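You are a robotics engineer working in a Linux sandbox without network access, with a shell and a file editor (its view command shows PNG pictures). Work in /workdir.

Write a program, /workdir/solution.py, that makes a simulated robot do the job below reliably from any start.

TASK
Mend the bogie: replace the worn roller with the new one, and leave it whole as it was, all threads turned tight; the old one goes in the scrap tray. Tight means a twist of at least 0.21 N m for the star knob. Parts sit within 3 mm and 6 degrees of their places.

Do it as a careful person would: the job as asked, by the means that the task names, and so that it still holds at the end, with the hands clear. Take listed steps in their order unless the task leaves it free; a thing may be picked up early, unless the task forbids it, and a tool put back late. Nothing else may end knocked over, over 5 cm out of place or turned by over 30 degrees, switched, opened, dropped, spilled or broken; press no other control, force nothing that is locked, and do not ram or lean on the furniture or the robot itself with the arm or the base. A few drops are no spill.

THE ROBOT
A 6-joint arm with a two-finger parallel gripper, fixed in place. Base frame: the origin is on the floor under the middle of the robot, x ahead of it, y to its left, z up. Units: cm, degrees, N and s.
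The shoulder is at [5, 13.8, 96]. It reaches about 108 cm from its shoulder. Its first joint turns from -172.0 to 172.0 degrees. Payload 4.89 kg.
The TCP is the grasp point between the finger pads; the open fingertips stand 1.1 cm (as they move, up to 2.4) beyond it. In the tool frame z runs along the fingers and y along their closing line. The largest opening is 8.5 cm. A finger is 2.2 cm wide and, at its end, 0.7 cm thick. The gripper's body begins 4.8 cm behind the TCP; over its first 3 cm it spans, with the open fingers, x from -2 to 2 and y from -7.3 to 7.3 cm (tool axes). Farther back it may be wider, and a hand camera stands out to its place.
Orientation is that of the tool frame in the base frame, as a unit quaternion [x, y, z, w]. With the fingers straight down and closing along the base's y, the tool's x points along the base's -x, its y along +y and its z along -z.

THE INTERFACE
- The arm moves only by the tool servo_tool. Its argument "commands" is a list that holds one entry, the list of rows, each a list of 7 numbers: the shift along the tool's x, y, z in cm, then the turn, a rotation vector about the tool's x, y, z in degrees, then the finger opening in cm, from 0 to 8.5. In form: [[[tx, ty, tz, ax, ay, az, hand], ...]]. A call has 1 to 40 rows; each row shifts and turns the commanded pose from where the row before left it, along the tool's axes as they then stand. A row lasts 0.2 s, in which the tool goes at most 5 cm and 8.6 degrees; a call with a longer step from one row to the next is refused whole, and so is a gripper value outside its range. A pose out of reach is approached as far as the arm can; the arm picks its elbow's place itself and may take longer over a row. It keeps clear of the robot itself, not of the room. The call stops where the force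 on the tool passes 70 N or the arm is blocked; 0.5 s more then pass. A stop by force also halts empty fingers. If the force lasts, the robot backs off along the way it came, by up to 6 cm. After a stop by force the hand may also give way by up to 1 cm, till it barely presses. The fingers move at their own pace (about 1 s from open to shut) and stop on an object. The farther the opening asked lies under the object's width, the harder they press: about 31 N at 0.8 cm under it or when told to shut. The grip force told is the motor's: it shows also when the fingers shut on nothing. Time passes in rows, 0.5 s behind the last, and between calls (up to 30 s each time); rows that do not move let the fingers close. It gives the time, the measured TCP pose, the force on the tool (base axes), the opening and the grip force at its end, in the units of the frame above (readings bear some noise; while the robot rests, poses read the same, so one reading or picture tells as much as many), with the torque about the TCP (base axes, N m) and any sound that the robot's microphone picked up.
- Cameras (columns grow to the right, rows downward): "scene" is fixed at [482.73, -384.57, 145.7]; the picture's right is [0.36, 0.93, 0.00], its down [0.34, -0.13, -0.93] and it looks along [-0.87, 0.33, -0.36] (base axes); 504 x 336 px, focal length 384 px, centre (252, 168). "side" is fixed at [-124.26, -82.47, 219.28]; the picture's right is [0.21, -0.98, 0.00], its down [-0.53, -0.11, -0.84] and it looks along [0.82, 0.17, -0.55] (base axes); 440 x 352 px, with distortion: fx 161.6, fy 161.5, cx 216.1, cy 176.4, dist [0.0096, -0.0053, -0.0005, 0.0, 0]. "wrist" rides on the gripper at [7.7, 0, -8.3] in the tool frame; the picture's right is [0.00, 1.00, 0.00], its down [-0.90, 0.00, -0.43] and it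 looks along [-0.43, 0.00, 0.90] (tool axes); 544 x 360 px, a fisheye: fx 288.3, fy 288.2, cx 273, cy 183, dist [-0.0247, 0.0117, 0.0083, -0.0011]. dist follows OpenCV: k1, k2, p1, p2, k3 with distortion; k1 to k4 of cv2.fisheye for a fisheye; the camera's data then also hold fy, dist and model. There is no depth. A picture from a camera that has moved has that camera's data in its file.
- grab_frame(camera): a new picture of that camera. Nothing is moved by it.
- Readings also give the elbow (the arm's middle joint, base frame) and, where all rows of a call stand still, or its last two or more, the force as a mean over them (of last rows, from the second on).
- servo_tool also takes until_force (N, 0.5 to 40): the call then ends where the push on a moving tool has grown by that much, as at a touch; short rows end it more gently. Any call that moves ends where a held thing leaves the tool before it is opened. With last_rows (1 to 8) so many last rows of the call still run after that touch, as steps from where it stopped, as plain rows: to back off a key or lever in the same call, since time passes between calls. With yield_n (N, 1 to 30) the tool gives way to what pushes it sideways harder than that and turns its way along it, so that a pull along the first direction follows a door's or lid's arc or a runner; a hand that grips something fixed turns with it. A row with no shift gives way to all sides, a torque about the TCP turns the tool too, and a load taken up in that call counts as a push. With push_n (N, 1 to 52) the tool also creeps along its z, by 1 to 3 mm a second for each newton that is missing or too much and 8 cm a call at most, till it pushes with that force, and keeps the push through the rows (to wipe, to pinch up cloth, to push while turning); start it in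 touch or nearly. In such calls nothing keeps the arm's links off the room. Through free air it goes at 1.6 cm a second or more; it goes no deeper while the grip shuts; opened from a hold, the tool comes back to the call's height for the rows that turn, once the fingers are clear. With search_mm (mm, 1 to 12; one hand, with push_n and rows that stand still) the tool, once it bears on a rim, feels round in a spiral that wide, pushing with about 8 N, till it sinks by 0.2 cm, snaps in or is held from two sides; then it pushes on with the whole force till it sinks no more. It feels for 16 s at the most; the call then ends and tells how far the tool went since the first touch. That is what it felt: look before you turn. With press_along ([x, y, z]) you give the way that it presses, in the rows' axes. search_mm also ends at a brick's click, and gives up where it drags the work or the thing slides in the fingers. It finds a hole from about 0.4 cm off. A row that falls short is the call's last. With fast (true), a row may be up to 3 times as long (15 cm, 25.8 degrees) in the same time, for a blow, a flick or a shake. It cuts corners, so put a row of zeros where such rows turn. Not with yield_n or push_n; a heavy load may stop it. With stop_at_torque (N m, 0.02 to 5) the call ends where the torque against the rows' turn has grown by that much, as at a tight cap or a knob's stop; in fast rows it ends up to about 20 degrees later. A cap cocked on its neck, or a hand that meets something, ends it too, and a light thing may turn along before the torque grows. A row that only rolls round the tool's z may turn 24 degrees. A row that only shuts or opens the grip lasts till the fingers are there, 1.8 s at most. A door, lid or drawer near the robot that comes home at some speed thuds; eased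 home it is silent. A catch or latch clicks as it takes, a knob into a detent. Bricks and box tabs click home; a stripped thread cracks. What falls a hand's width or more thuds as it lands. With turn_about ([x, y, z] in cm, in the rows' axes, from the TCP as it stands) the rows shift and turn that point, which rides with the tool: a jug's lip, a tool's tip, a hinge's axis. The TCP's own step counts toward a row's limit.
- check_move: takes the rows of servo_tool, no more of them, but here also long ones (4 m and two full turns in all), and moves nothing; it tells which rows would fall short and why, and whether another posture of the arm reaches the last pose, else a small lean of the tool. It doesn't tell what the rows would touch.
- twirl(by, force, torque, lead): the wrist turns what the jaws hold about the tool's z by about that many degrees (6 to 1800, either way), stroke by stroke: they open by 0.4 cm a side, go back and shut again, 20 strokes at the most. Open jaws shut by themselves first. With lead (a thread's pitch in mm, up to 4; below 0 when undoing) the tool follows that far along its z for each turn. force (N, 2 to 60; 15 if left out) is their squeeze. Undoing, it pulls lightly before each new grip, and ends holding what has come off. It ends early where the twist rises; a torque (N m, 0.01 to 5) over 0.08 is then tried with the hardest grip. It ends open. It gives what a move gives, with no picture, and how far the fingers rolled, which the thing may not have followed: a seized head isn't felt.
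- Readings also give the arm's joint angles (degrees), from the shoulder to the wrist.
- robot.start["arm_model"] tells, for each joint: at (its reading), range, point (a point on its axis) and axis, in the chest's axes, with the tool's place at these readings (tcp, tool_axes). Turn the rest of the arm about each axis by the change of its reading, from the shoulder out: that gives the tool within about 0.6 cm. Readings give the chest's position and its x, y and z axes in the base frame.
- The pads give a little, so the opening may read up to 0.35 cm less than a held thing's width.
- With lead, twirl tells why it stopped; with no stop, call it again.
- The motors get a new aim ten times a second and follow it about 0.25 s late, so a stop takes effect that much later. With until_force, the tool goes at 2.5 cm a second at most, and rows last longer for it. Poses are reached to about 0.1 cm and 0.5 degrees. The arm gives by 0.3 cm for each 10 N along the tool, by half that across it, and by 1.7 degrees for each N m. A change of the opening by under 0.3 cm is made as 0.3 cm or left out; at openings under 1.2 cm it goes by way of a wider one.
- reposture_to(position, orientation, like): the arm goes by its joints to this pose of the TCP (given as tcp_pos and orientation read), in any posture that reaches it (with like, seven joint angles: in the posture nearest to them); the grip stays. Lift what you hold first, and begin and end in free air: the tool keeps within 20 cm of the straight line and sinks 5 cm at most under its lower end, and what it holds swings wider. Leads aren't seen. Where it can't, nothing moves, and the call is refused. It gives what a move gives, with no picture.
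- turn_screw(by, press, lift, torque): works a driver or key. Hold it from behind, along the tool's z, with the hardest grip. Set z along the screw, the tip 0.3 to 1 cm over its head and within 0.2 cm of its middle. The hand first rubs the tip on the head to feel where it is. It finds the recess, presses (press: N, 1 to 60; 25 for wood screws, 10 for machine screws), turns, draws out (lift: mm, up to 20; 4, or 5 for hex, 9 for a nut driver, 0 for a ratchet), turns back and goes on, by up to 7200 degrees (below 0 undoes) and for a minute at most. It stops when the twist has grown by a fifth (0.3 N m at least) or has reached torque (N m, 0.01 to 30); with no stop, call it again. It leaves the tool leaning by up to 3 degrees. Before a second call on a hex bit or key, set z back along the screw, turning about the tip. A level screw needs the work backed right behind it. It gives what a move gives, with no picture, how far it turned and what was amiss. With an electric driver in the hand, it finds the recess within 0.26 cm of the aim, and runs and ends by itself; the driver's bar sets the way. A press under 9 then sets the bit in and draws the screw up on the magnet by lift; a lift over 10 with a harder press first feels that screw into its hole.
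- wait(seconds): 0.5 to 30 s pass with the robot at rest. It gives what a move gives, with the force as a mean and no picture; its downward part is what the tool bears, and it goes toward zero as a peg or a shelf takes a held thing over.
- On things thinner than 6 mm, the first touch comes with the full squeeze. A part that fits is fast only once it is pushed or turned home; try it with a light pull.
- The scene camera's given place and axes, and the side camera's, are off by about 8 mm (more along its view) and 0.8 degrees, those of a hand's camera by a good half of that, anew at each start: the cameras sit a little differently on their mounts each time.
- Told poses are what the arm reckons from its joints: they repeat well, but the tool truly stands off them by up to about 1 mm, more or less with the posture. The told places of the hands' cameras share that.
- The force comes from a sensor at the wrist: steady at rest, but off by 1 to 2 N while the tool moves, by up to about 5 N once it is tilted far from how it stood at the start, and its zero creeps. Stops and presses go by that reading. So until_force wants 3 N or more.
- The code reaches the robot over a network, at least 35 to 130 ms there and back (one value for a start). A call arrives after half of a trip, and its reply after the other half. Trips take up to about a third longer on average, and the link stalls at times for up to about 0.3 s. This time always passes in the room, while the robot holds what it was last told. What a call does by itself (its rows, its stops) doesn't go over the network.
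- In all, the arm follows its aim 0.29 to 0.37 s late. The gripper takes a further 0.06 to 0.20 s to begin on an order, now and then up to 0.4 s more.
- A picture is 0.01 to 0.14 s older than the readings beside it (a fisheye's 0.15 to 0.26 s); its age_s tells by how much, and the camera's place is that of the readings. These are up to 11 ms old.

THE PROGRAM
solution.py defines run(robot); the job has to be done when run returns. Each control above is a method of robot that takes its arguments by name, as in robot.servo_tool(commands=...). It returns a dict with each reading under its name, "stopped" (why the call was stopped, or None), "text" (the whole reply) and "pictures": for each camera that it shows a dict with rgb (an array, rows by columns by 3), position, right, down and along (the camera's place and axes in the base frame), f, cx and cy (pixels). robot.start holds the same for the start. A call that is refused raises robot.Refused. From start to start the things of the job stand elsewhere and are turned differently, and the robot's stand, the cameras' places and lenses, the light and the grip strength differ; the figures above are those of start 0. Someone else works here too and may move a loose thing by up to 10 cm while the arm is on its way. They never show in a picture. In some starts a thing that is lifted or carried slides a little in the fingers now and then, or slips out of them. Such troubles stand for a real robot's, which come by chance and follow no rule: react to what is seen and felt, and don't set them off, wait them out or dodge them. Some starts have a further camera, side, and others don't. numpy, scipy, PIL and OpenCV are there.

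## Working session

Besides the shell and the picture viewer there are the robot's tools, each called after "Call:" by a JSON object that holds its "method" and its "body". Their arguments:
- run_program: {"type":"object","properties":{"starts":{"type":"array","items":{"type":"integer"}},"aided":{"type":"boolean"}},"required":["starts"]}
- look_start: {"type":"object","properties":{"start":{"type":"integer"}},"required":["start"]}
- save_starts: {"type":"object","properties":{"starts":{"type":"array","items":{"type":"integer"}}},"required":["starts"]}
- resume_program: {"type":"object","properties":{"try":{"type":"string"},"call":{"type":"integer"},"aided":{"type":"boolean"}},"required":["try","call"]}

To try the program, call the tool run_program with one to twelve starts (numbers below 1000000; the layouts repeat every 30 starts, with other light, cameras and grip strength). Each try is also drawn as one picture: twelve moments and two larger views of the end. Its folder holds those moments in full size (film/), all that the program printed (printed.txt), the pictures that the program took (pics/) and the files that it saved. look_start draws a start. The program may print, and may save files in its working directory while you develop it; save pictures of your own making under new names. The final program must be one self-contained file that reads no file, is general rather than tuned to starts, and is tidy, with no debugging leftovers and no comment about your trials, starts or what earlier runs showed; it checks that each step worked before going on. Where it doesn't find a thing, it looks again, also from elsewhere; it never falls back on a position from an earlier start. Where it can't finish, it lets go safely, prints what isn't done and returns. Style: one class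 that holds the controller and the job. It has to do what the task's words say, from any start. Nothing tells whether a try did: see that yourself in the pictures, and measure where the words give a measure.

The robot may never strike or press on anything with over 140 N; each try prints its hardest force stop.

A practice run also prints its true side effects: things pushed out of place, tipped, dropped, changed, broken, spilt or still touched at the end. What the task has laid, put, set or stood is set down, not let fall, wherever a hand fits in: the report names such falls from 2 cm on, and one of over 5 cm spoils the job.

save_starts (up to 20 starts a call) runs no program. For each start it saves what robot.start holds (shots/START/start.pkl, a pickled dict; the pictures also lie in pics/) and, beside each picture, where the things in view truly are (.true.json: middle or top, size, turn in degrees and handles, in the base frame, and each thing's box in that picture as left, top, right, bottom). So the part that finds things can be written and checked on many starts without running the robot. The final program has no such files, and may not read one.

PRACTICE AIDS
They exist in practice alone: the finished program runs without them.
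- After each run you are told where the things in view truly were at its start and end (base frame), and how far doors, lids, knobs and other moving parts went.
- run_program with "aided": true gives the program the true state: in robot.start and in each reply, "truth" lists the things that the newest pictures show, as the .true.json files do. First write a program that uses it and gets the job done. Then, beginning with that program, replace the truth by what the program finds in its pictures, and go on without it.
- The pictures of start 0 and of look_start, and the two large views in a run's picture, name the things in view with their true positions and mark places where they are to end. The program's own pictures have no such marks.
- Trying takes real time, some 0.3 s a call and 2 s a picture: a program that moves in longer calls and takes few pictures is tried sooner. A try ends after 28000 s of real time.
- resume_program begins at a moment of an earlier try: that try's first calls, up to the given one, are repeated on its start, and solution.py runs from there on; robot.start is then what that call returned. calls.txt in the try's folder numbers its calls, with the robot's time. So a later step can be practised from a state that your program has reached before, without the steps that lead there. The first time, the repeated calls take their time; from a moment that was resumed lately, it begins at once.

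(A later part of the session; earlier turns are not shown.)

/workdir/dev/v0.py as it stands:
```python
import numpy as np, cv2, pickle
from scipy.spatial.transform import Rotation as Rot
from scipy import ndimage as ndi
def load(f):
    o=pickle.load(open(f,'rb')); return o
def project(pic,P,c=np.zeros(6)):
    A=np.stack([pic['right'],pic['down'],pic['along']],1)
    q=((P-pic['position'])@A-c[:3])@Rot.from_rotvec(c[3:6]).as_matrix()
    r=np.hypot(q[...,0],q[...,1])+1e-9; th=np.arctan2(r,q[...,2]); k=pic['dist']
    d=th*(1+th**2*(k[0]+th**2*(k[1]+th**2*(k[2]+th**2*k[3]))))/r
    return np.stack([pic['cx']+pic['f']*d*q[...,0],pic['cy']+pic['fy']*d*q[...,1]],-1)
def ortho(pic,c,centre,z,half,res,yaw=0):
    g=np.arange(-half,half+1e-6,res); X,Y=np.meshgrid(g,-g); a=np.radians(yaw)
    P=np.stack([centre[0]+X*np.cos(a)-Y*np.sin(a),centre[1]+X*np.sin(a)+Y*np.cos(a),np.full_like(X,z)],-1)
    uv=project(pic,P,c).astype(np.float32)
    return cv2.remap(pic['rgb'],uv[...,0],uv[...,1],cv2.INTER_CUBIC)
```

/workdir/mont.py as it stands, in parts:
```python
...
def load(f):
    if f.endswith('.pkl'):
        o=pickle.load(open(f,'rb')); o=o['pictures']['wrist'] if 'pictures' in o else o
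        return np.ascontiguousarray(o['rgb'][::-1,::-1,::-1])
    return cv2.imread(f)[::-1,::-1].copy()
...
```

```bash
cd /workdir; cat solution.py; cat mont.py; ls runs; ls runs/007_start4 | head -80
```

```text
import numpy as np, pickle, time
from scipy.spatial.transform import Rotation as Rot
def down(yaw, tilt=0):
    return Rot.from_euler('z',yaw,degrees=True)*Rot.from_euler('y',-tilt,degrees=True)*Rot.from_quat([0,1,0,0])
def unit(a): return np.array([np.cos(np.radians(a)),np.sin(np.radians(a)),0])
class Arm:
    def __init__(s,robot):
        s.r=robot; s.last=robot.start; s.g=8.5
    @property
    def p(s): return np.array(s.last['tcp_pos'])
    @property
    def R(s): return Rot.from_quat(s.last['orientation'])
    @property
    def yaw(s):
        j=s.last['joint angles']; y=s.R.apply([0,1,0]); a=np.degrees(np.arctan2(-y[0],y[1]))
        return a+360*round((j[0]-j[6]-a)/360)
    def move(s,p,yaw=None,g=None,step=6,astep=20,still=0,**kw):
        p=np.array(p,float); y0=s.yaw; yaw=y0 if yaw is None else yaw; s.g=s.g if g is None else g
        n=int(max(1,np.ceil(np.linalg.norm(p-s.p)/step),np.ceil(abs(yaw-y0)/astep)))
        rows=[]; R=s.R; lean=(down(y0).inv()*R).as_rotvec()
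        for i in range(1,n+1):
            R2=down(y0+(yaw-y0)*i/n)*Rot.from_rotvec(lean*(1-i/n))
            rows.append([*map(float,R.inv().apply((p-s.p)/n)),*map(float,(R.inv()*R2).as_rotvec(degrees=True)),float(s.g)]); R=R2
        rows+=[[0,0,0,0,0,0,s.g]]*still
        if not kw: kw={'fast':True}
        s.last=s.r.servo_tool(commands=[rows],**kw)
        return s.last
    def show(s,*a):
        l=s.last
        print(*[np.round(x,2) if isinstance(x,np.ndarray) else x for x in a],'| t',l['time'],'p',l['tcp_pos'],'tilt',np.round(np.degrees(s.R.apply([0,0,1])[:2]),2),'yaw %.2f'%s.yaw,'F',l['contact_force'],'T',l['torque'],'gap',l['finger_gap'],'gf',l['gripper_force'],l['stopped'] or '')
    def snap(s,name):
        o=s.r.grab_frame(camera='wrist'); o['reading']={k:v for k,v in s.last.items() if k not in('pictures','truth')}
        pickle.dump(o,open(f'{name}.pkl','wb'))
        return o
def run(robot):
    a=Arm(robot); rng=np.random.default_rng(0)
    a.move([30,45,104],60)
    def err(P): return np.round(a.p-P,2).tolist(), np.round(np.degrees(a.R.apply([0,0,1])[:2]),2).tolist(), round(a.yaw-60,2)
    for k in range(4):
        P=np.array([25+8*k,48+4*k,92.]); a.move(P+[0,0,3],60); print('A',err(P+[0,0,3]))
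        for i in range(4):
            a.move(P,60,until_force=20,step=1); print('   ',err(P))
        print(' descend')
        for dz in (0.5,1.0,3):
            d=a.R.inv().apply([0,0,-dz]); n=int(np.ceil(dz/0.3))
            P=P-[0,0,dz]
            a.last=robot.servo_tool(commands=[[[*(d/n),0,0,0,8.5]]*n],until_force=10); print('   ',err(P))
    print('steps')
    for s in [0.04]*6+[-0.04]*8:
        a.last=robot.servo_tool(commands=[[[s,0,0,0,0,0,8.5]]]); print(s,np.round(a.R.inv().apply(a.p-P),2))
    for k in range(3):
      for amp in (0.3,):
        rows=[]; prev=np.zeros(2)
        for i in range(9):
            q=amp*(1-i/8)*np.array([np.cos(i*2.1),np.sin(i*2.1)]); rows.append([*(q-prev),0,0,0,0,8.5]); prev=q
        a.last=robot.servo_tool(commands=[rows]); print('dither',np.round(a.R.inv().apply(a.p-P),2))
    for P in ([70,72.2,80],[66,70,80],[70,67.2,80],[65,72.2,86],[75,57.2,86],[60,72,98],[55,72,110]):
        d=a.R.inv().apply(np.array(P)-a.p); print(P,robot.check_move(commands=[[[*d,0,0,0,8.5]]])['text'])
import cv2,pickle,sys,numpy as np
def load(f):
    if f.endswith('.pkl'):
        o=pickle.load(open(f,'rb')); o=o['pictures']['wrist'] if 'pictures' in o else o
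        return np.ascontiguousarray(o['rgb'][::-1,::-1,::-1])
    return cv2.imread(f)[::-1,::-1].copy()
def mont(files,out='pics/m.png',cols=3,crop=None,scale=1):
    ims=[]
    for f in files:
        im=load(f)
        if crop: im=im[crop[1]:crop[3],crop[0]:crop[2]]
        im=cv2.resize(im,None,fx=scale,fy=scale,interpolation=cv2.INTER_CUBIC)
        cv2.putText(im,f.split('/')[-1][:-4],(3,14),0,0.5,(0,255,255),1); ims.append(im)
    while len(ims)%cols: ims.append(np.zeros_like(ims[0]))
    cv2.imwrite(out,np.vstack([np.hstack(ims[i:i+cols]) for i in range(0,len(ims),cols)]))
if __name__=='__main__':
    cols=int(sys.argv[1]); scale=float(sys.argv[2]); crop=None if sys.argv[3]=='-' else list(map(int,sys.argv[3].split(',')))
    mont(sys.argv[4:],cols=cols,scale=scale,crop=crop)
002_start1
004_start4
005_start4
006_start4
007_start4
008_start0
008_start1
008_start10
008_start11
008_start12
008_start2
008_start3
008_start5
008_start6
008_start7
008_start8
008_start9
009_start13
009_start14
009_start15
009_start16
009_start17
009_start18
009_start19
009_start20
009_start21
009_start22
009_start23
009_start24
010_start25
010_start26
010_start27
010_start28
010_start29
010_start34
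010_start53
010_start57
011_start12
011_start4
calls.txt
film
film.png
pics
printed.txt
q0.pkl
q1.pkl
q2.pkl
q3.pkl
q4.pkl
q5.pkl
q6.pkl
q7.pkl
q8.pkl
q9.pkl
r0.pkl
r1.pkl
r2.pkl
r3.pkl
r4.pkl
r5.pkl
r6.pkl
s0.pkl
s1.pkl
s2.pkl
s3.pkl
s4.pkl
s5.pkl
s6.pkl
solution.py
t0.pkl
t5.pkl
```

```bash
cd /workdir; python3 mont.py 3 1 - data/0/o12.pkl data/0/o52.pkl data/0/c0.pkl data/0/c1.pkl data/0/c2.pkl data/0/c3.pkl data/0/n.pkl data/0/n2.pkl data/7/o52.pkl; python3 -c "
import pickle
o=pickle.load(open('data/0/c1.pkl','rb'))
print(o.keys()); 
for t in o['truth']: print(t)
p=o['pictures']['wrist']; print({k:v for k,v in p.items() if k!='rgb'})
print(o['reading'])
"; cat data/0/solution.py | tail -30
```

```text
dict_keys(['stopped', 'text', 'taken', 'truth', 'pictures', 'reading'])
{'name': 'bogie base', 'centre': [36.3, 66.5, 78.1], 'size': [20.0, 7.6, 8.2], 'yaw': 22.0, 'tilt': 0, 'foot_top_z': [74.0, 82.2]}
{'name': 'roller', 'centre': [32.0, 64.8, 77.8], 'size': [5.5, 5.5, 3.0], 'yaw': 22.0, 'tilt': 0, 'foot_top_z': [76.3, 79.3]}
{'name': 'roller', 'centre': [14.7, 64.9, 75.5], 'size': [5.5, 5.5, 3.0], 'yaw': 76.0, 'tilt': 0, 'foot_top_z': [74.0, 77.0]}
{'name': 'bridge plate', 'centre': [36.3, 66.5, 80.9], 'size': [14.0, 3.6, 0.8], 'yaw': 22.0, 'tilt': 0, 'foot_top_z': [80.5, 81.3]}
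{'name': 'star knob', 'centre': [32.0, 64.8, 82.1], 'size': [3.3, 3.3, 1.6], 'yaw': 22.0, 'tilt': 0, 'foot_top_z': [81.3, 82.9]}
{'name': 'star knob', 'centre': [40.6, 68.2, 82.1], 'size': [3.3, 3.3, 1.6], 'yaw': 22.0, 'tilt': 0, 'foot_top_z': [81.3, 82.9]}
{'name': 'worn roller', 'centre': [40.6, 68.2, 77.8], 'size': [5.5, 5.5, 3.0], 'yaw': 22.0, 'tilt': 0, 'foot_top_z': [76.3, 79.3]}
{'name': 'scrap', 'top': [65.0, 72.2, 74.4], 'size': [15.4, 11.4], 'yaw': 3.0}
{'name': 'scrap tray', 'centre': [65.0, 72.2, 75.6], 'size': [16.0, 12.0, 3.2], 'yaw': 3.0, 'tilt': 0, 'foot_top_z': [74.0, 77.2]}
{'name': 'leaflet', 'centre': [37.4, 99.3, 87.3], 'size': [42.0, 19.3, 26.5], 'yaw': -16.0, 'tilt': 0, 'foot_top_z': [74.0, 100.5]}
{'position': array([39.5 , 58.41, 98.35]), 'right': array([-0.9283, -0.3716, -0.002 ]), 'down': array([-0.3365,  0.8385,  0.4286]), 'along': array([-0.1577,  0.3986, -0.9035]), 'f': 288.3, 'cx': 273.0, 'cy': 183.0, 'fy': 288.2, 'dist': array([-0.0247,  0.0117,  0.0083, -0.0011]), 'model': 'fisheye', 'age_s': 0.196}
{'stopped': None, 'text': "time: 10.6\ntcp_pos: [36.68, 65.56, 90.02]\norientation: [0.828, -0.561, 0.001, 0.0]\ncontact_force: [-0.4, 0.5, 0.1]\nmean force: [-0.27, 0.53, 0.22]\ntorque: [-0.05, -0.08, 0.02]\nfinger_gap: 8.51\ngripper_force: 0.1\njoint angles: [54.3, 36.6, 0.0, 77.4, 113.9, 90.1, -57.5]\nelbow: [20.21, 21.01, 130.1]\njoints allow a turn about the tool's z of: [230.0, -110.0]\nchest position: [0.01, -0.01, 96.01]\nchest axes: [[1.0, 0.0, 0.0], [0.0, 1.0, 0.0], [0.0, 0.0, 1.0]]", 'time': 10.6, 'tcp_pos': [36.68, 65.56, 90.02], 'orientation': [0.828, -0.561, 0.001, 0.0], 'contact_force': [-0.4, 0.5, 0.1], 'mean force': [-0.27, 0.53, 0.22], 'torque': [-0.05, -0.08, 0.02], 'finger_gap': 8.51, 'gripper_force': 0.1, 'joint angles': [54.3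, 36.6, 0.0, 77.4, 113.9, 90.1, -57.5], 'elbow': [20.21, 21.01, 130.1], "joints allow a turn about the tool's z of": [230.0, -110.0], 'chest position': [0.01, -0.01, 96.01], 'chest axes': [[1.0, 0.0, 0.0], [0.0, 1.0, 0.0], [0.0, 0.0, 1.0]]}
        return s.last
    def show(s,*a):
        l=s.last
        print(*[np.round(x,2) if isinstance(x,np.ndarray) else x for x in a],'| t',l['time'],'p',l['tcp_pos'],'tilt',np.round(np.degrees(s.R.apply([0,0,1])[:2]),2),'yaw %.2f'%s.yaw,'F',l['contact_force'],'T',l['torque'],'gap',l['finger_gap'],'gf',l['gripper_force'],l['stopped'] or '')
    def snap(s,name):
        o=s.r.grab_frame(camera='wrist'); o['reading']={k:v for k,v in s.last.items() if k not in('pictures','truth')}
        pickle.dump(o,open(f'{name}.pkl','wb'))
        return o
def run(robot):
    t0=time.time(); print('start',t0)
    a=Arm(robot); seen={}
    def snap(n):
        for t in a.snap(n)['truth']:
            if t['name']=='roller' and t['centre'][2]>76: continue
            seen[t['name']]=t
    a.move(a.p*[1,1,0]+[0,0,110])
    xs=(12,52) if a.p[0]<30 else (52,12)
    for x in xs:
        a.move([x,50,110],90,still=2); snap(f'o{x}')
    B=np.array(seen['bogie base']['centre'])*[1,1,0]; A=seen['bogie base']['yaw']
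    bear=np.degrees(np.arctan2(B[1],B[0]-6))-13
    ys=sorted(bear+(A+90*k-bear+180)%360-180 for k in range(4))
    if ys[0]<bear-160: ys[0]=bear-160
    if ys[3]>bear+160: ys[3]=bear+160
    for i,(y,z,d) in enumerate(zip(ys[::-1],(98,90,90,98),(0,-1,-1,0))):
        a.move(B+[0,0,z]+d*unit(y),y,still=2); a.show('c'); snap(f'c{i}')
    if 'roller' in seen:
        N=np.array(seen['roller']['centre'])*[1,1,0]
        a.move(N+[0,0,92],45); a.move(N+[0,0,85],45,still=2); snap('n'); snap('n2')
    print('end',time.time(),time.time()-t0)
```

View /workdir/pics/m.png

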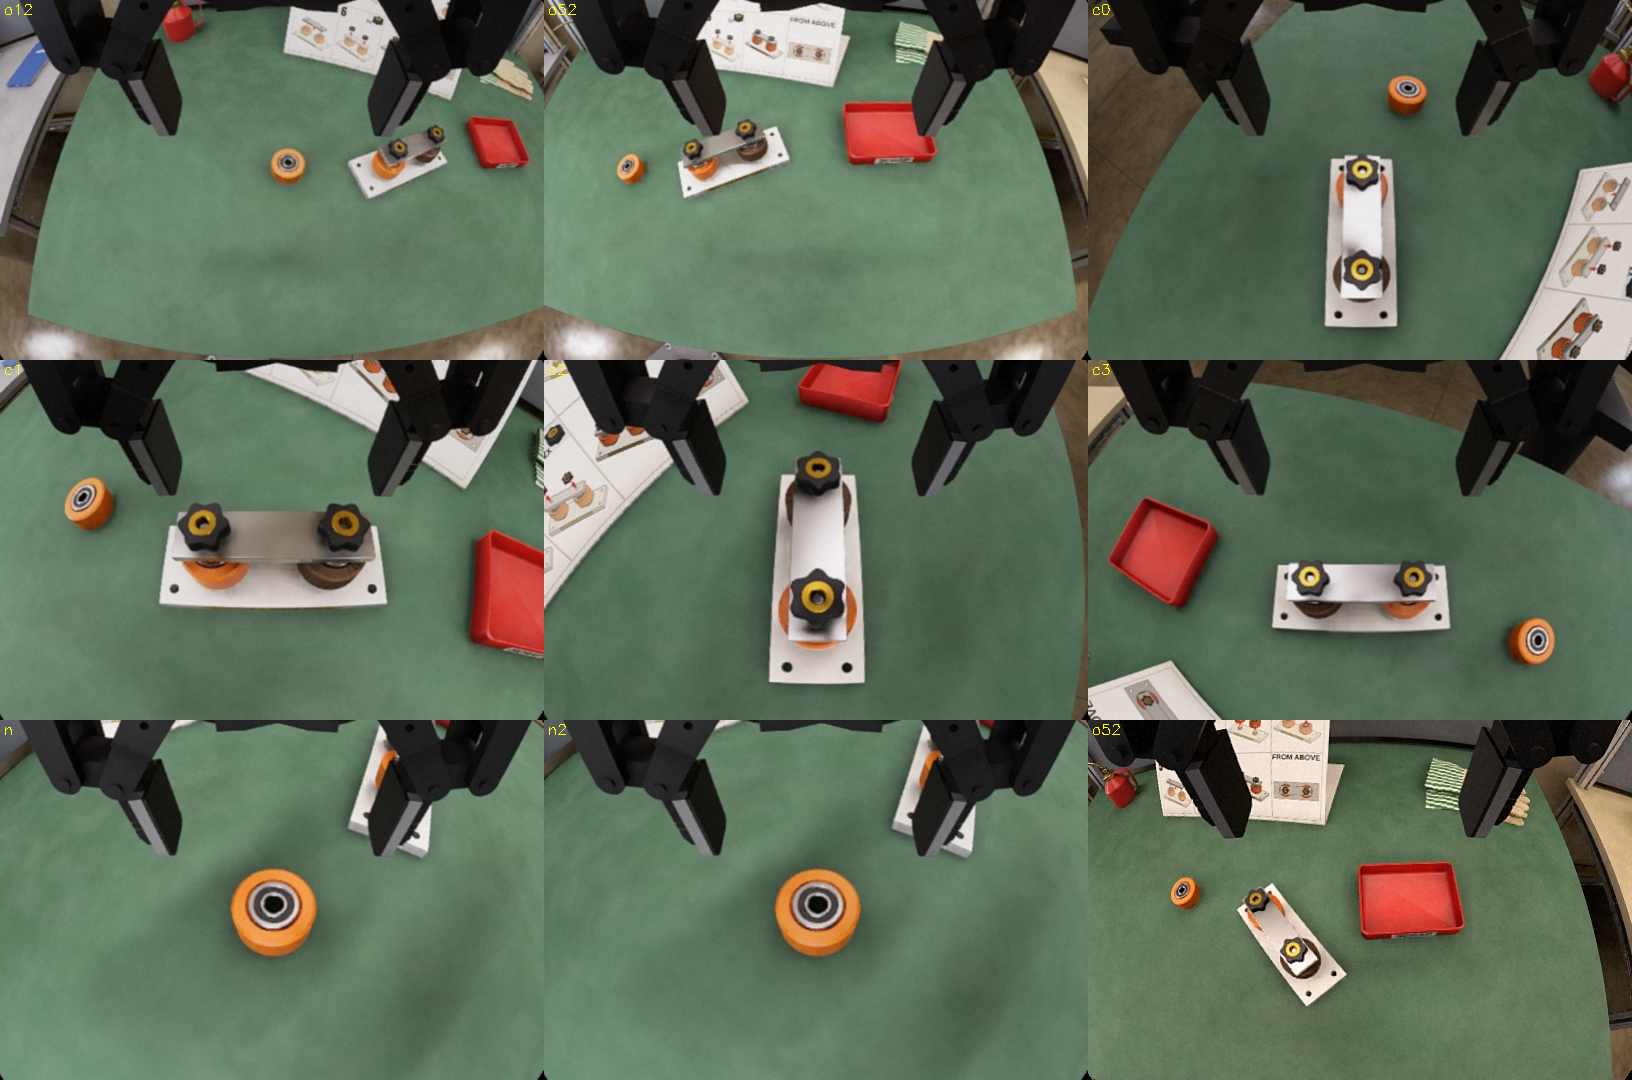

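```bash
cd /workdir; python3 mont.py 4 0.85 - runs/005_start4/k0.pkl runs/005_start4/k3.pkl runs/006_start4/h0.pkl runs/006_start4/h3.pkl runs/006_start4/h6.pkl runs/006_start4/p0.pkl runs/006_start4/p2.pkl runs/006_start4/p4.pkl runs/007_start4/q0.pkl runs/007_start4/q2.pkl runs/007_start4/q4.pkl runs/007_start4/q6.pkl runs/007_start4/q8.pkl runs/007_start4/r1.pkl runs/007_start4/r2.pkl runs/007_start4/r4.pkl; cp pics/m.png pics/m1.png; python3 mont.py 4 0.85 - runs/007_start4/{r3,r5,r6,s0,s1,s2,s3,s4,s5,s6,t0,t5}.pkl
```

```text
(no output)
```

View /workdir/pics/m1.png

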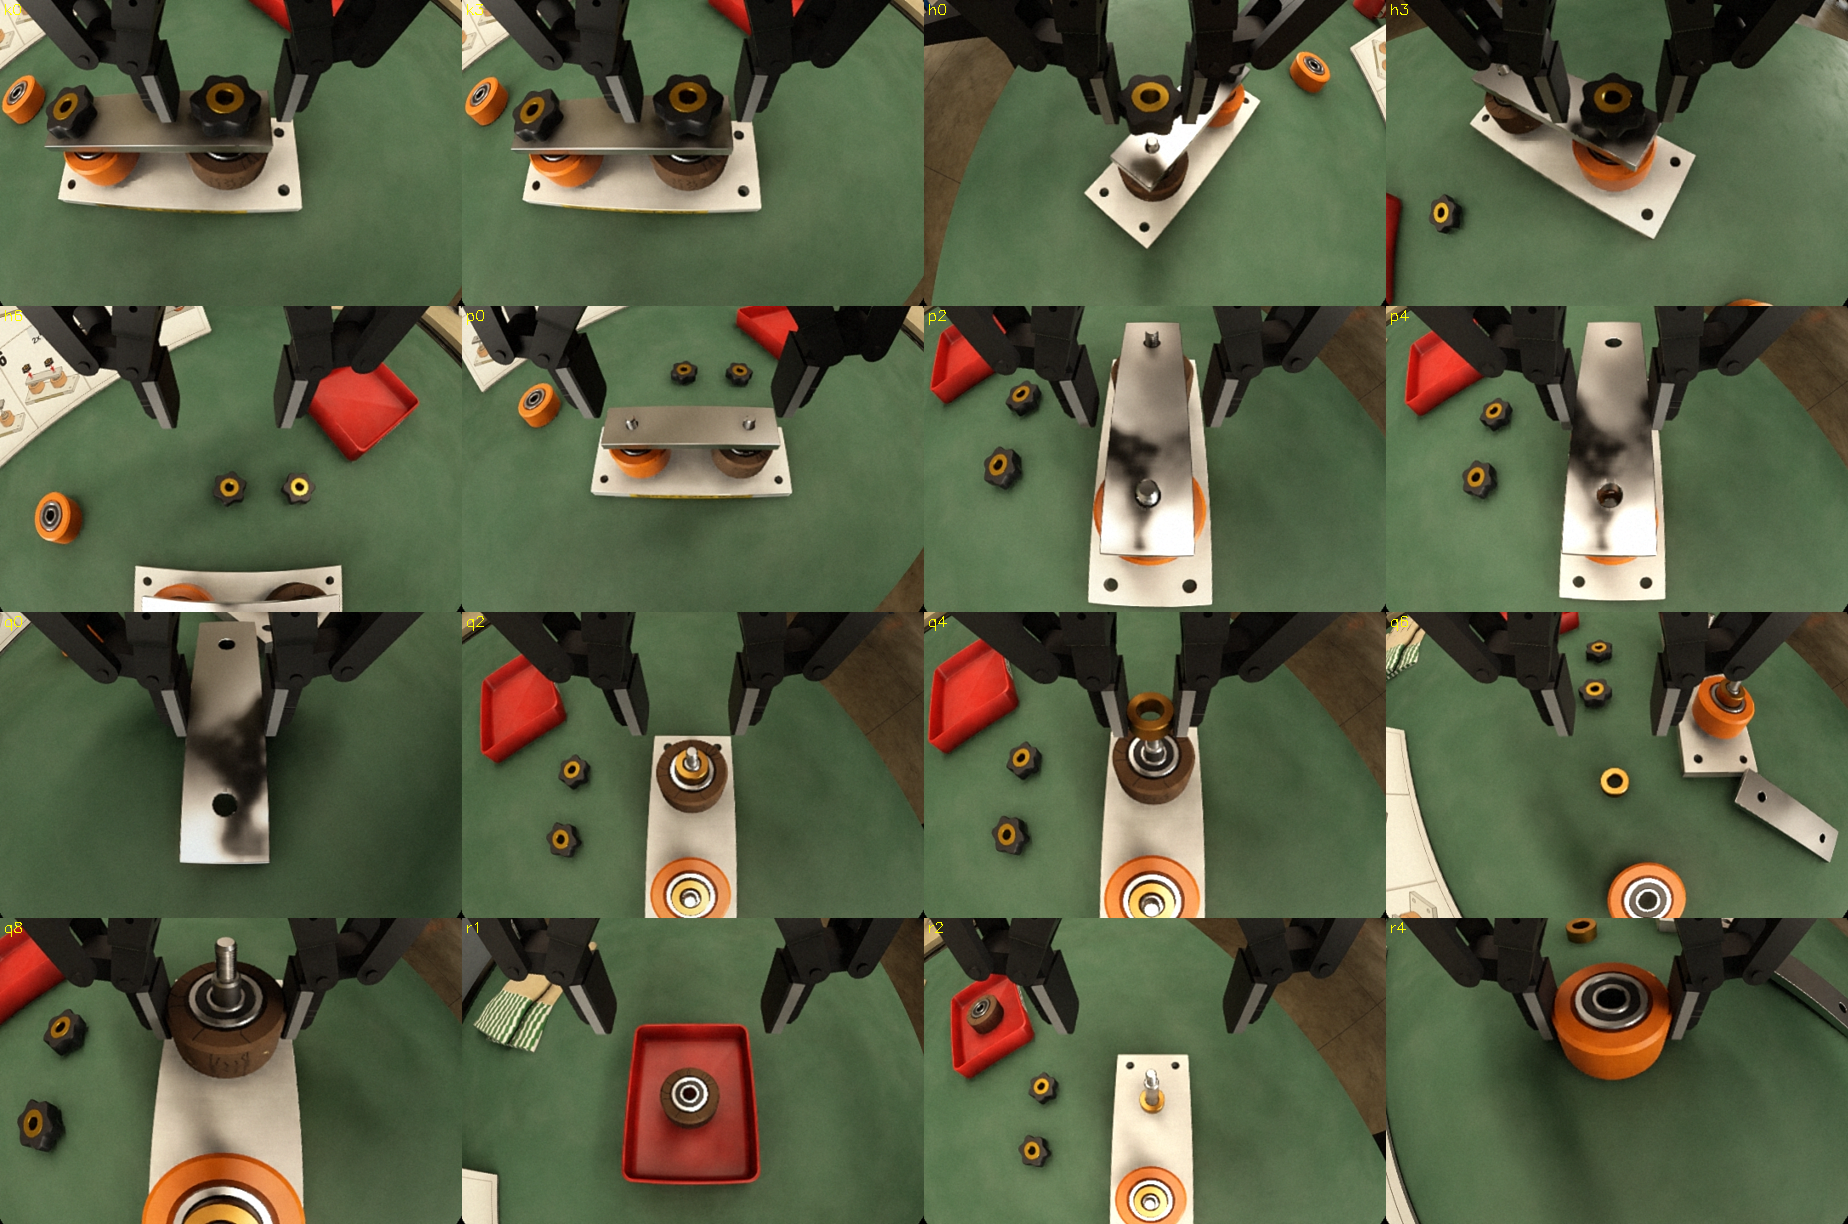

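View /workdir/pics/m.png

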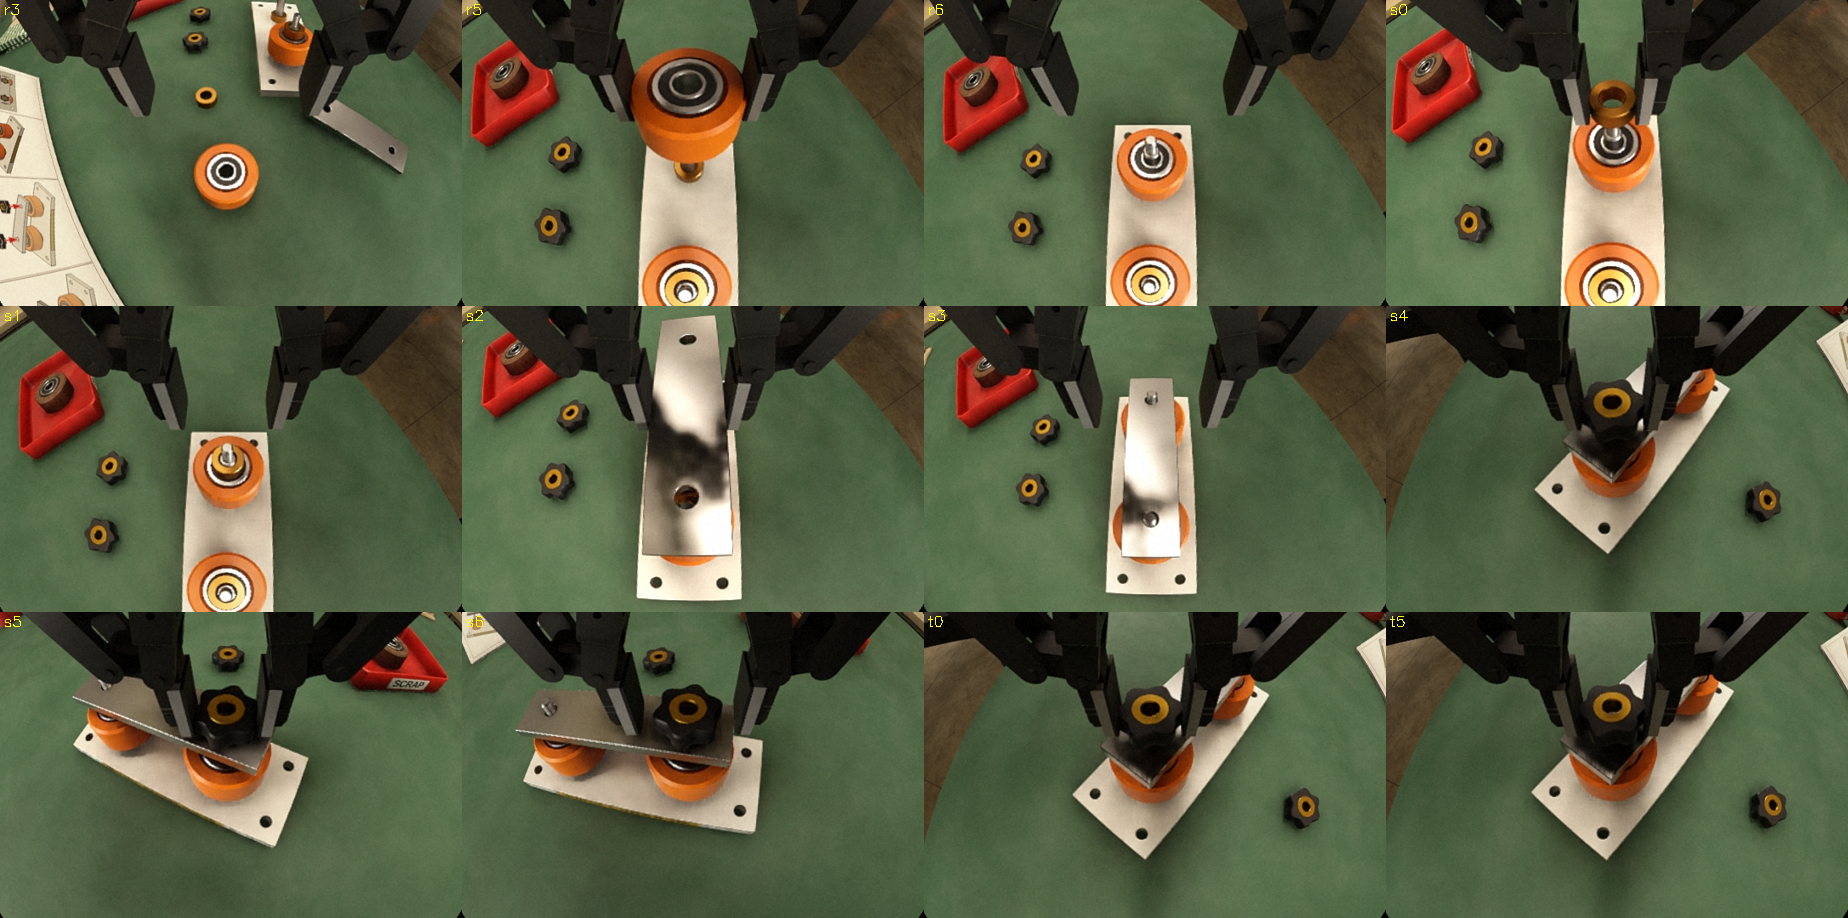

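```bash
cd /workdir; cat > zoom.py <<'E'
import sys,cv2,numpy as np
from mont import load
# usage: zoom.py size scale cols file:x,y ...
S=int(sys.argv[1]); sc=float(sys.argv[2]); cols=int(sys.argv[3]); ims=[]
for a in sys.argv[4:]:
    f,c=a.split(':'); x,y=map(int,c.split(',')); im=cv2.copyMakeBorder(load(f),S,S,S,S,cv2.BORDER_CONSTANT)
    ims.append(cv2.resize(im[y+S-S//2:y+S+S//2,x+S-S//2:x+S+S//2],None,fx=sc,fy=sc,interpolation=cv2.INTER_CUBIC))
while len(ims)%cols: ims.append(np.zeros_like(ims[0]))
cv2.imwrite('pics/m.png',np.vstack([np.hstack(ims[i:i+cols]) for i in range(0,len(ims),cols)]))
E
python3 zoom.py 110 4 4 data/0/c2.pkl:272,290 data/0/c2.pkl:272,230 data/0/c1.pkl:200,200 runs/007_start4/s2.pkl:265,305 runs/007_start4/q4.pkl:265,125 runs/007_start4/s0.pkl:265,125 runs/007_start4/q6.pkl:268,200 runs/007_start4/r4.pkl:265,105 runs/007_start4/t0.pkl:268,120 runs/006_start4/h0.pkl:265,125 runs/007_start4/r2.pkl:268,200 runs/007_start4/q2.pkl:270,185
```

```text
(no output)
```

View /workdir/pics/m.png

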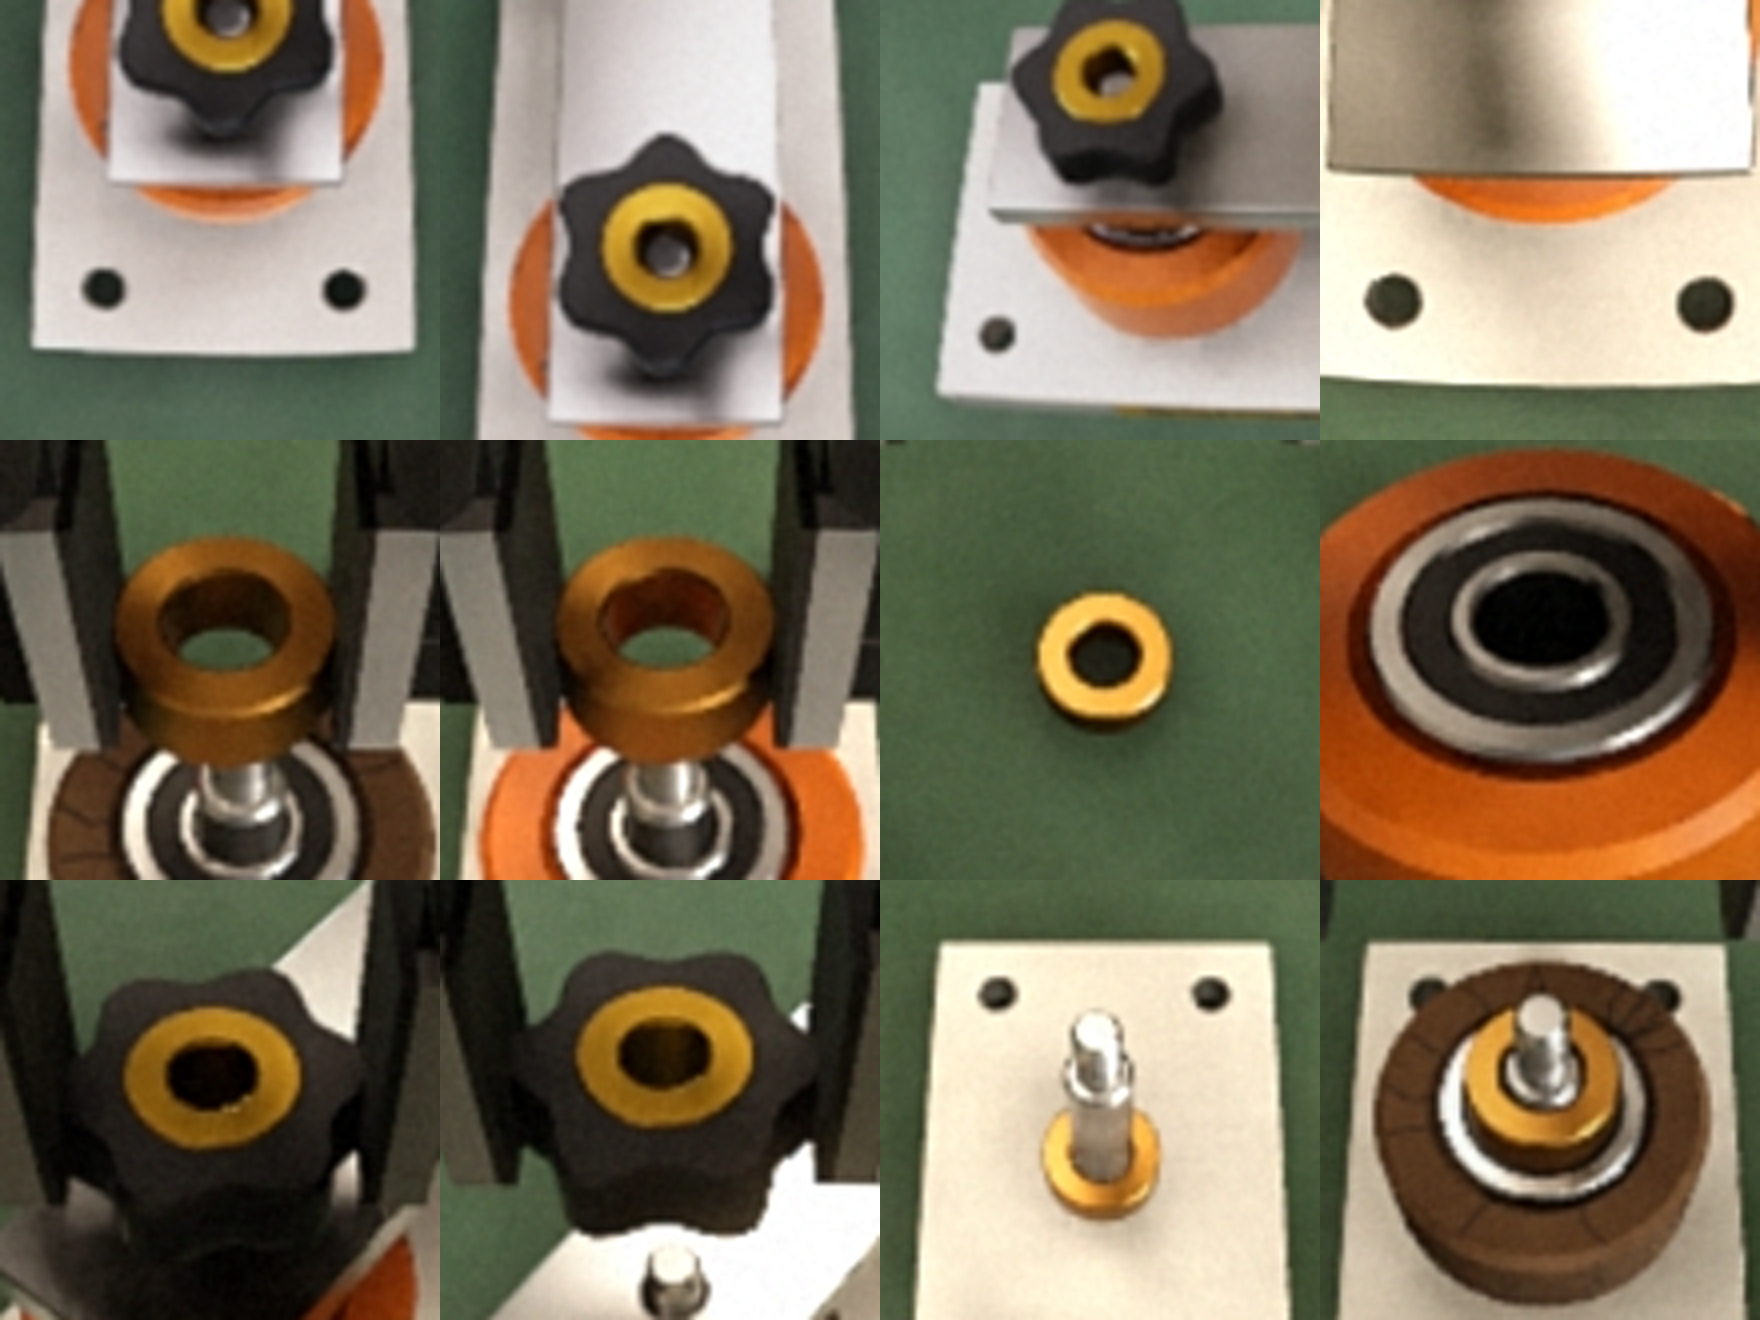

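```bash
cd /workdir/dev; cat > col.py <<'E'
from v0 import *
import glob
def norm(rgb):
    f=rgb.astype(np.float32); r,g,b=f[::4,::4].reshape(-1,3).T
    m=(g>1.08*r)&(g>1.08*b)&(g>30)
    mat=np.median(f[::4,::4].reshape(-1,3)[m],0)
    return f*(np.array([80,100,78],np.float32)/mat), mat, m.mean()
S={}
mats=[]
for d in sorted(glob.glob('../data/*')):
    for n in ['o12','o52','c0','c1','c2','c3','n']:
        try: o=load(f'{d}/{n}.pkl')
        except: continue
        p=o['pictures']['wrist']; im,mat,fr=norm(p['rgb']); mats.append([*mat,fr])
        def samp(k,P):
            uv=project(p,np.array(P)); 
            for u,v in uv:
                if 0<u<543 and 0<v<215: S.setdefault(k,[]).append(im[int(v+.5),int(u+.5)])
        a=np.linspace(0,6.28,12); C=np.stack([np.cos(a),np.sin(a),0*a],1)
        for t in o['truth']:
            if 'centre' not in t: continue
            c=np.array(t['centre']); y=np.radians(t['yaw']); e=np.array([np.cos(y),np.sin(y),0]); f=np.array([-e[1],e[0],0])
            if t['name']=='roller' and c[2]<76: samp('orange',c+[0,0,1.5]+2.25*C)
            if t['name']=='scrap tray': samp('red',c+[0,0,-1]+3*C)
            if t['name']=='bogie base' and n[0]=='c': samp('white',[c+[0,0,-2.9]+s*9*e for s in(-1,1)])
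            if t['name']=='star knob' and n in('c1','c2'): samp('brass',c+[0,0,.8]+.65*C); samp('black',c+[0,0,.8]+1.2*C)
            if t['name']=='worn roller' and n in('c1','c3'): samp('brown',[c+2.75*(p['position']-c)*[1,1,0]/np.linalg.norm((p['position']-c)[:2])])
            if t['name']=='bridge plate' and n[0]=='c': samp('plate',[c+[0,0,.4]+s*e for s in(-2,0,2)])
            if t['name']=='bogie base' and n[0]=='c': samp('mat',[c*[1,1,0]+[0,0,74]+s*e+k*7.5*f for s in(-6,0,6) for k in (-1,1)])
print(np.round(np.percentile(mats,[0,50,100],axis=0),2))
np.set_printoptions(precision=2,suppress=True,linewidth=200)
for k,v in S.items():
    v=np.array(v)+1; q=[3,15,50,85,97]
    print(k,len(v),'max',np.percentile(v.max(1),q),'g/r',np.percentile(v[:,1]/v[:,0],q),'b/r',np.percentile(v[:,2]/v[:,0],q),'b/g',np.percentile(v[:,2]/v[:,1],q))
import matplotlib; matplotlib.use('Agg'); import matplotlib.pyplot as plt
plt.figure(figsize=(12,8))
for k,v in S.items():
    v=np.array(v)+1; plt.scatter(v[:,1]/v[:,0],v[:,2]/v[:,0],s=5,label=k)
plt.legend(); plt.xlim(0,1.6); plt.ylim(0,1.4); plt.grid(); plt.savefig('../pics/m.png')
E
python3 col.py
python3 - <<'E'
import pickle,glob,numpy as np
for d in sorted(glob.glob('../data/*'),key=lambda s:int(s.split('/')[-1])):
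    T={}
    for n in ['o12','o52','c0','c1','c2','c3']:
        for t in pickle.load(open(f'{d}/{n}.pkl','rb'))['truth']:
            if t['name']=='roller' and t['centre'][2]>76: continue
            T[t['name']]=t
    def dist(p,t):
        c=np.array(t['centre'][:2]); y=np.radians(t['yaw']); e=np.array([np.cos(y),np.sin(y)]); f=np.array([-e[1],e[0]])
        q=np.abs([(p-c)@e,(p-c)@f])-np.array(t['size'][:2])/2
        return np.linalg.norm(np.maximum(q,0))
    b=T['bogie base']; y=np.radians(b['yaw']); e=np.array([np.cos(y),np.sin(y)]); c=np.array(b['centre'][:2])
    L=T.get('leaflet'); n=np.array(T['roller']['centre'][:2]); tr=T['scrap tray']
    print(d[8:],c,b['yaw'],'new',n,'tray',tr['centre'][:2],tr['yaw'],'post-leaf %.0f new-leaf %.0f tray-leaf %.0f new-base %.0f new-tray %.0f'%(min(dist(c+s*4.6*e,L) for s in(-1,1)),dist(n,L),dist(np.array(tr['centre'][:2]),L),dist(n,b),dist(n,tr)) if L else '',[k for k in T if k not in('bogie base','roller','bridge plate','star knob','worn roller','scrap','scrap tray','leaflet')])
E
```

```text
[[ 52.    68.    49.     0.52]
 [ 95.   118.    87.5    0.65]
 [137.   162.   119.     0.86]]
orange 1490 max [ 91.13 122.87 183.74 221.49 265.27] g/r [0.45 0.52 0.65 0.83 1.15] b/r [0.1  0.16 0.34 0.58 0.9 ] b/g [0.22 0.32 0.53 0.71 0.91]
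red 791 max [159.14 174.4  190.39 205.67 222.34] g/r [0.22 0.29 0.35 0.42 0.5 ] b/r [0.17 0.24 0.31 0.37 0.45] b/g [0.77 0.83 0.87 0.9  0.92]
white 224 max [ 65.63 173.83 198.31 217.99 249.06] g/r [0.68 0.9  0.95 0.99 1.02] b/r [0.11 0.84 0.92 0.97 1.05] b/g [0.21 0.89 0.97 1.   1.03]
mat 672 max [ 84.08  90.7   96.76 102.73 110.38] g/r [1.19 1.21 1.24 1.26 1.29] b/r [0.93 0.95 0.97 0.98 1.  ] b/g [0.75 0.77 0.78 0.8  0.81]
plate 353 max [ 86.47 115.52 188.43 227.66 265.04] g/r [0.86 0.89 0.95 1.01 1.05] b/r [0.73 0.81 0.94 1.04 1.18] b/g [0.83 0.9  0.99 1.05 1.13]
brass 1152 max [ 23.2   41.   107.36 177.9  224.95] g/r [0.44 0.65 0.73 0.87 0.92] b/r [0.02 0.11 0.25 0.73 0.87] b/g [0.05 0.17 0.34 0.85 0.98]
black 1004 max [ 20.72  36.32  60.29 136.31 208.75] g/r [0.66 0.72 0.87 0.92 1.02] b/r [0.14 0.3  0.81 0.89 0.98] b/g [0.2  0.41 0.92 0.98 1.03]
brown 64 max [ 35.69  45.26  69.26 179.59 217.88] g/r [0.63 0.66 0.74 0.93 0.99] b/r [0.37 0.42 0.56 0.88 1.  ] b/g [0.58 0.65 0.76 0.96 1.02]
0 [36.3 66.5] 22.0 new [14.7 64.9] tray [65.0, 72.2] 3.0 post-leaf 19 new-leaf 30 tray-leaf 16 new-base 11 new-tray 43 []
1 [26.2 65.7] 1.0 new [18.  55.2] tray [65.0, 62.2] 3.0 post-leaf 12 new-leaf 22 tray-leaf 18 new-base 7 new-tray 39 []
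2 [46.6 68.2] 32.0 new [22.7 70.4] tray [70.0, 72.2] 3.0 post-leaf 13 new-leaf 17 tray-leaf 20 new-base 14 new-tray 39 []
3 [41.6 64.3] 14.0 new [20.4 50.9] tray [65.0, 57.2] 3.0 post-leaf 7 new-leaf 27 tray-leaf 24 new-base 14 new-tray 37 []
5 [18.7 50.2] -7.0 new [ 0.8 53.7] tray [55.0, 57.2] 3.0 post-leaf 26 new-leaf 27 tray-leaf 14 new-base 8 new-tray 46 []
6 [18.9 67.5] 27.0 new [36.5 65.7] tray [60.0, 67.2] 3.0 post-leaf 10 new-leaf 14 tray-leaf 14 new-base 8 new-tray 16 []
7 [40.8 55.4] -49.0 new [19.7 63.3] tray [60.0, 62.2] 3.0 post-leaf 21 new-leaf 19 tray-leaf 22 new-base 12 new-tray 32 []
8 [ 3.7 72.3] -39.0 new [46.5 59.2] tray [60.0, 72.2] 3.0 post-leaf 19 new-leaf 29 tray-leaf 20 new-base 34 new-tray 9 ['oil can']
9 [34.8 62. ] 5.0 new [ 2.3 68.6] tray [60.0, 67.2] 3.0 post-leaf 25 new-leaf 16 tray-leaf 25 new-base 23 new-tray 50 []
10 [48.  60.3] -58.0 new [15.1 65.7] tray [70.0, 62.2] 3.0 post-leaf 19 new-leaf 24 tray-leaf 17 new-base 24 new-tray 47 []
11 [48.6 57.3] -77.0 new [29.4 64.1] tray [70.0, 57.2] 3.0 post-leaf 13 new-leaf 14 tray-leaf 18 new-base 13 new-tray 32 []
12 [30.7 53.9] -29.0 new [ 9.2 51.3] tray [65.0, 57.2] 3.0 post-leaf 19 new-leaf 25 tray-leaf 23 new-base 12 new-tray 48 []
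13 [27.5 73.1] -11.0 new [ 1.1 58.4] tray [55.0, 67.2] 3.0 post-leaf 12 new-leaf 24 tray-leaf 26 new-base 20 new-tray 46 []
14 [37.3 48.4] 16.0 new [43.8 72.5] tray [70.0, 57.2] 3.0 post-leaf 33 new-leaf 10 tray-leaf 26 new-base 18 new-tray 20 []
15 [37.8 70.2] 60.0 new [15.6 52.9] tray [70.0, 72.2] 3.0 post-leaf 12 new-leaf 36 tray-leaf 14 new-base 17 new-tray 48 []
16 [48.8 69.2] 28.0 new [39.4 55.8] tray [70.0, 62.2] 3.0 post-leaf 15 new-leaf 31 tray-leaf 25 new-base 6 new-tray 23 []
17 [27.8 64.8] -46.0 new [ 5.1 68.9] tray [55.0, 67.2] 3.0 post-leaf 17 new-leaf 15 tray-leaf 28 new-base 13 new-tray 42 []
18 [26.2 44.4] -22.0 new [ 7.8 60.3] tray [60.0, 57.2] 3.0 post-leaf 30 new-leaf 20 tray-leaf 14 new-base 14 new-tray 44 []
19 [49.2 48.1] 7.0 new [ 9.2 68. ] tray [70.0, 57.2] 3.0 post-leaf 24 new-leaf 22 tray-leaf 16 new-base 34 new-tray 53 []
20 [47. 55.] 51.0 new [20.5 60.8] tray [75.0, 62.2] 3.0 post-leaf 24 new-leaf 17 tray-leaf 27 new-base 21 new-tray 46 []
21 [47.1 62.6] 18.0 new [19.4 53.5] tray [70.0, 62.2] 3.0 post-leaf 11 new-leaf 24 tray-leaf 21 new-base 19 new-tray 43 []
22 [43.3 73.8] -39.0 new [46.9 48. ] tray [70.0, 67.2] 3.0 post-leaf 13 new-leaf 41 tray-leaf 22 new-base 17 new-tray 20 []
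23 [26.  42.1] 27.0 new [ 7.2 71.1] tray [53.1, 54.9] -65.0 post-leaf 25 new-leaf 23 tray-leaf 19 new-base 31 new-tray 39 []
24 [25.  64.7] -8.0 new [12.3 50.8] tray [60.0, 62.2] 3.0 post-leaf 16 new-leaf 31 tray-leaf 23 new-base 12 new-tray 40 []
25 [49.9 62.1] -33.0 new [31.8 62.3] tray [75.0, 57.2] 3.0 post-leaf 15 new-leaf 19 tray-leaf 19 new-base 8 new-tray 35 []
26 [19.4 53. ] -21.0 new [16.3 74.8] tray [33.3, 76.8] 177.0  []
27 [42.6 36.3] 46.0 new [21.4 44.4] tray [70.0, 57.2] 3.0 post-leaf 32 new-leaf 29 tray-leaf 17 new-base 17 new-tray 41 []
28 [38.3 58.4] 34.0 new [ 9.  70.1] tray [65.0, 57.2] 3.0 post-leaf 15 new-leaf 13 tray-leaf 23 new-base 24 new-tray 48 []
29 [23.6 64.5] -54.0 new [46.8 59.8] tray [65.0, 62.2] 3.0 post-leaf 10 new-leaf 21 tray-leaf 22 new-base 14 new-tray 10 []
34 [33.6 44.1] -29.0 new [19.5 60.5] tray [60.0, 57.2] 3.0 post-leaf 30 new-leaf 15 tray-leaf 25 new-base 11 new-tray 32 []
53 [26.  42.1] 27.0 new [ 7.2 71.1] tray [53.1, 54.9] -65.0 post-leaf 25 new-leaf 23 tray-leaf 19 new-base 31 new-tray 39 []
57 [42.6 36.3] 46.0 new [21.4 44.4] tray [70.0, 57.2] 3.0 post-leaf 32 new-leaf 29 tray-leaf 17 new-base 17 new-tray 41 []Traceback (most recent call last):
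  File "/workdir/dev/col.py", line 35, in <module>
    import matplotlib; matplotlib.use('Agg'); import matplotlib.pyplot as plt
    ^^^^^^^^^^^^^^^^^
ModuleNotFoundError: No module named 'matplotlib'
```

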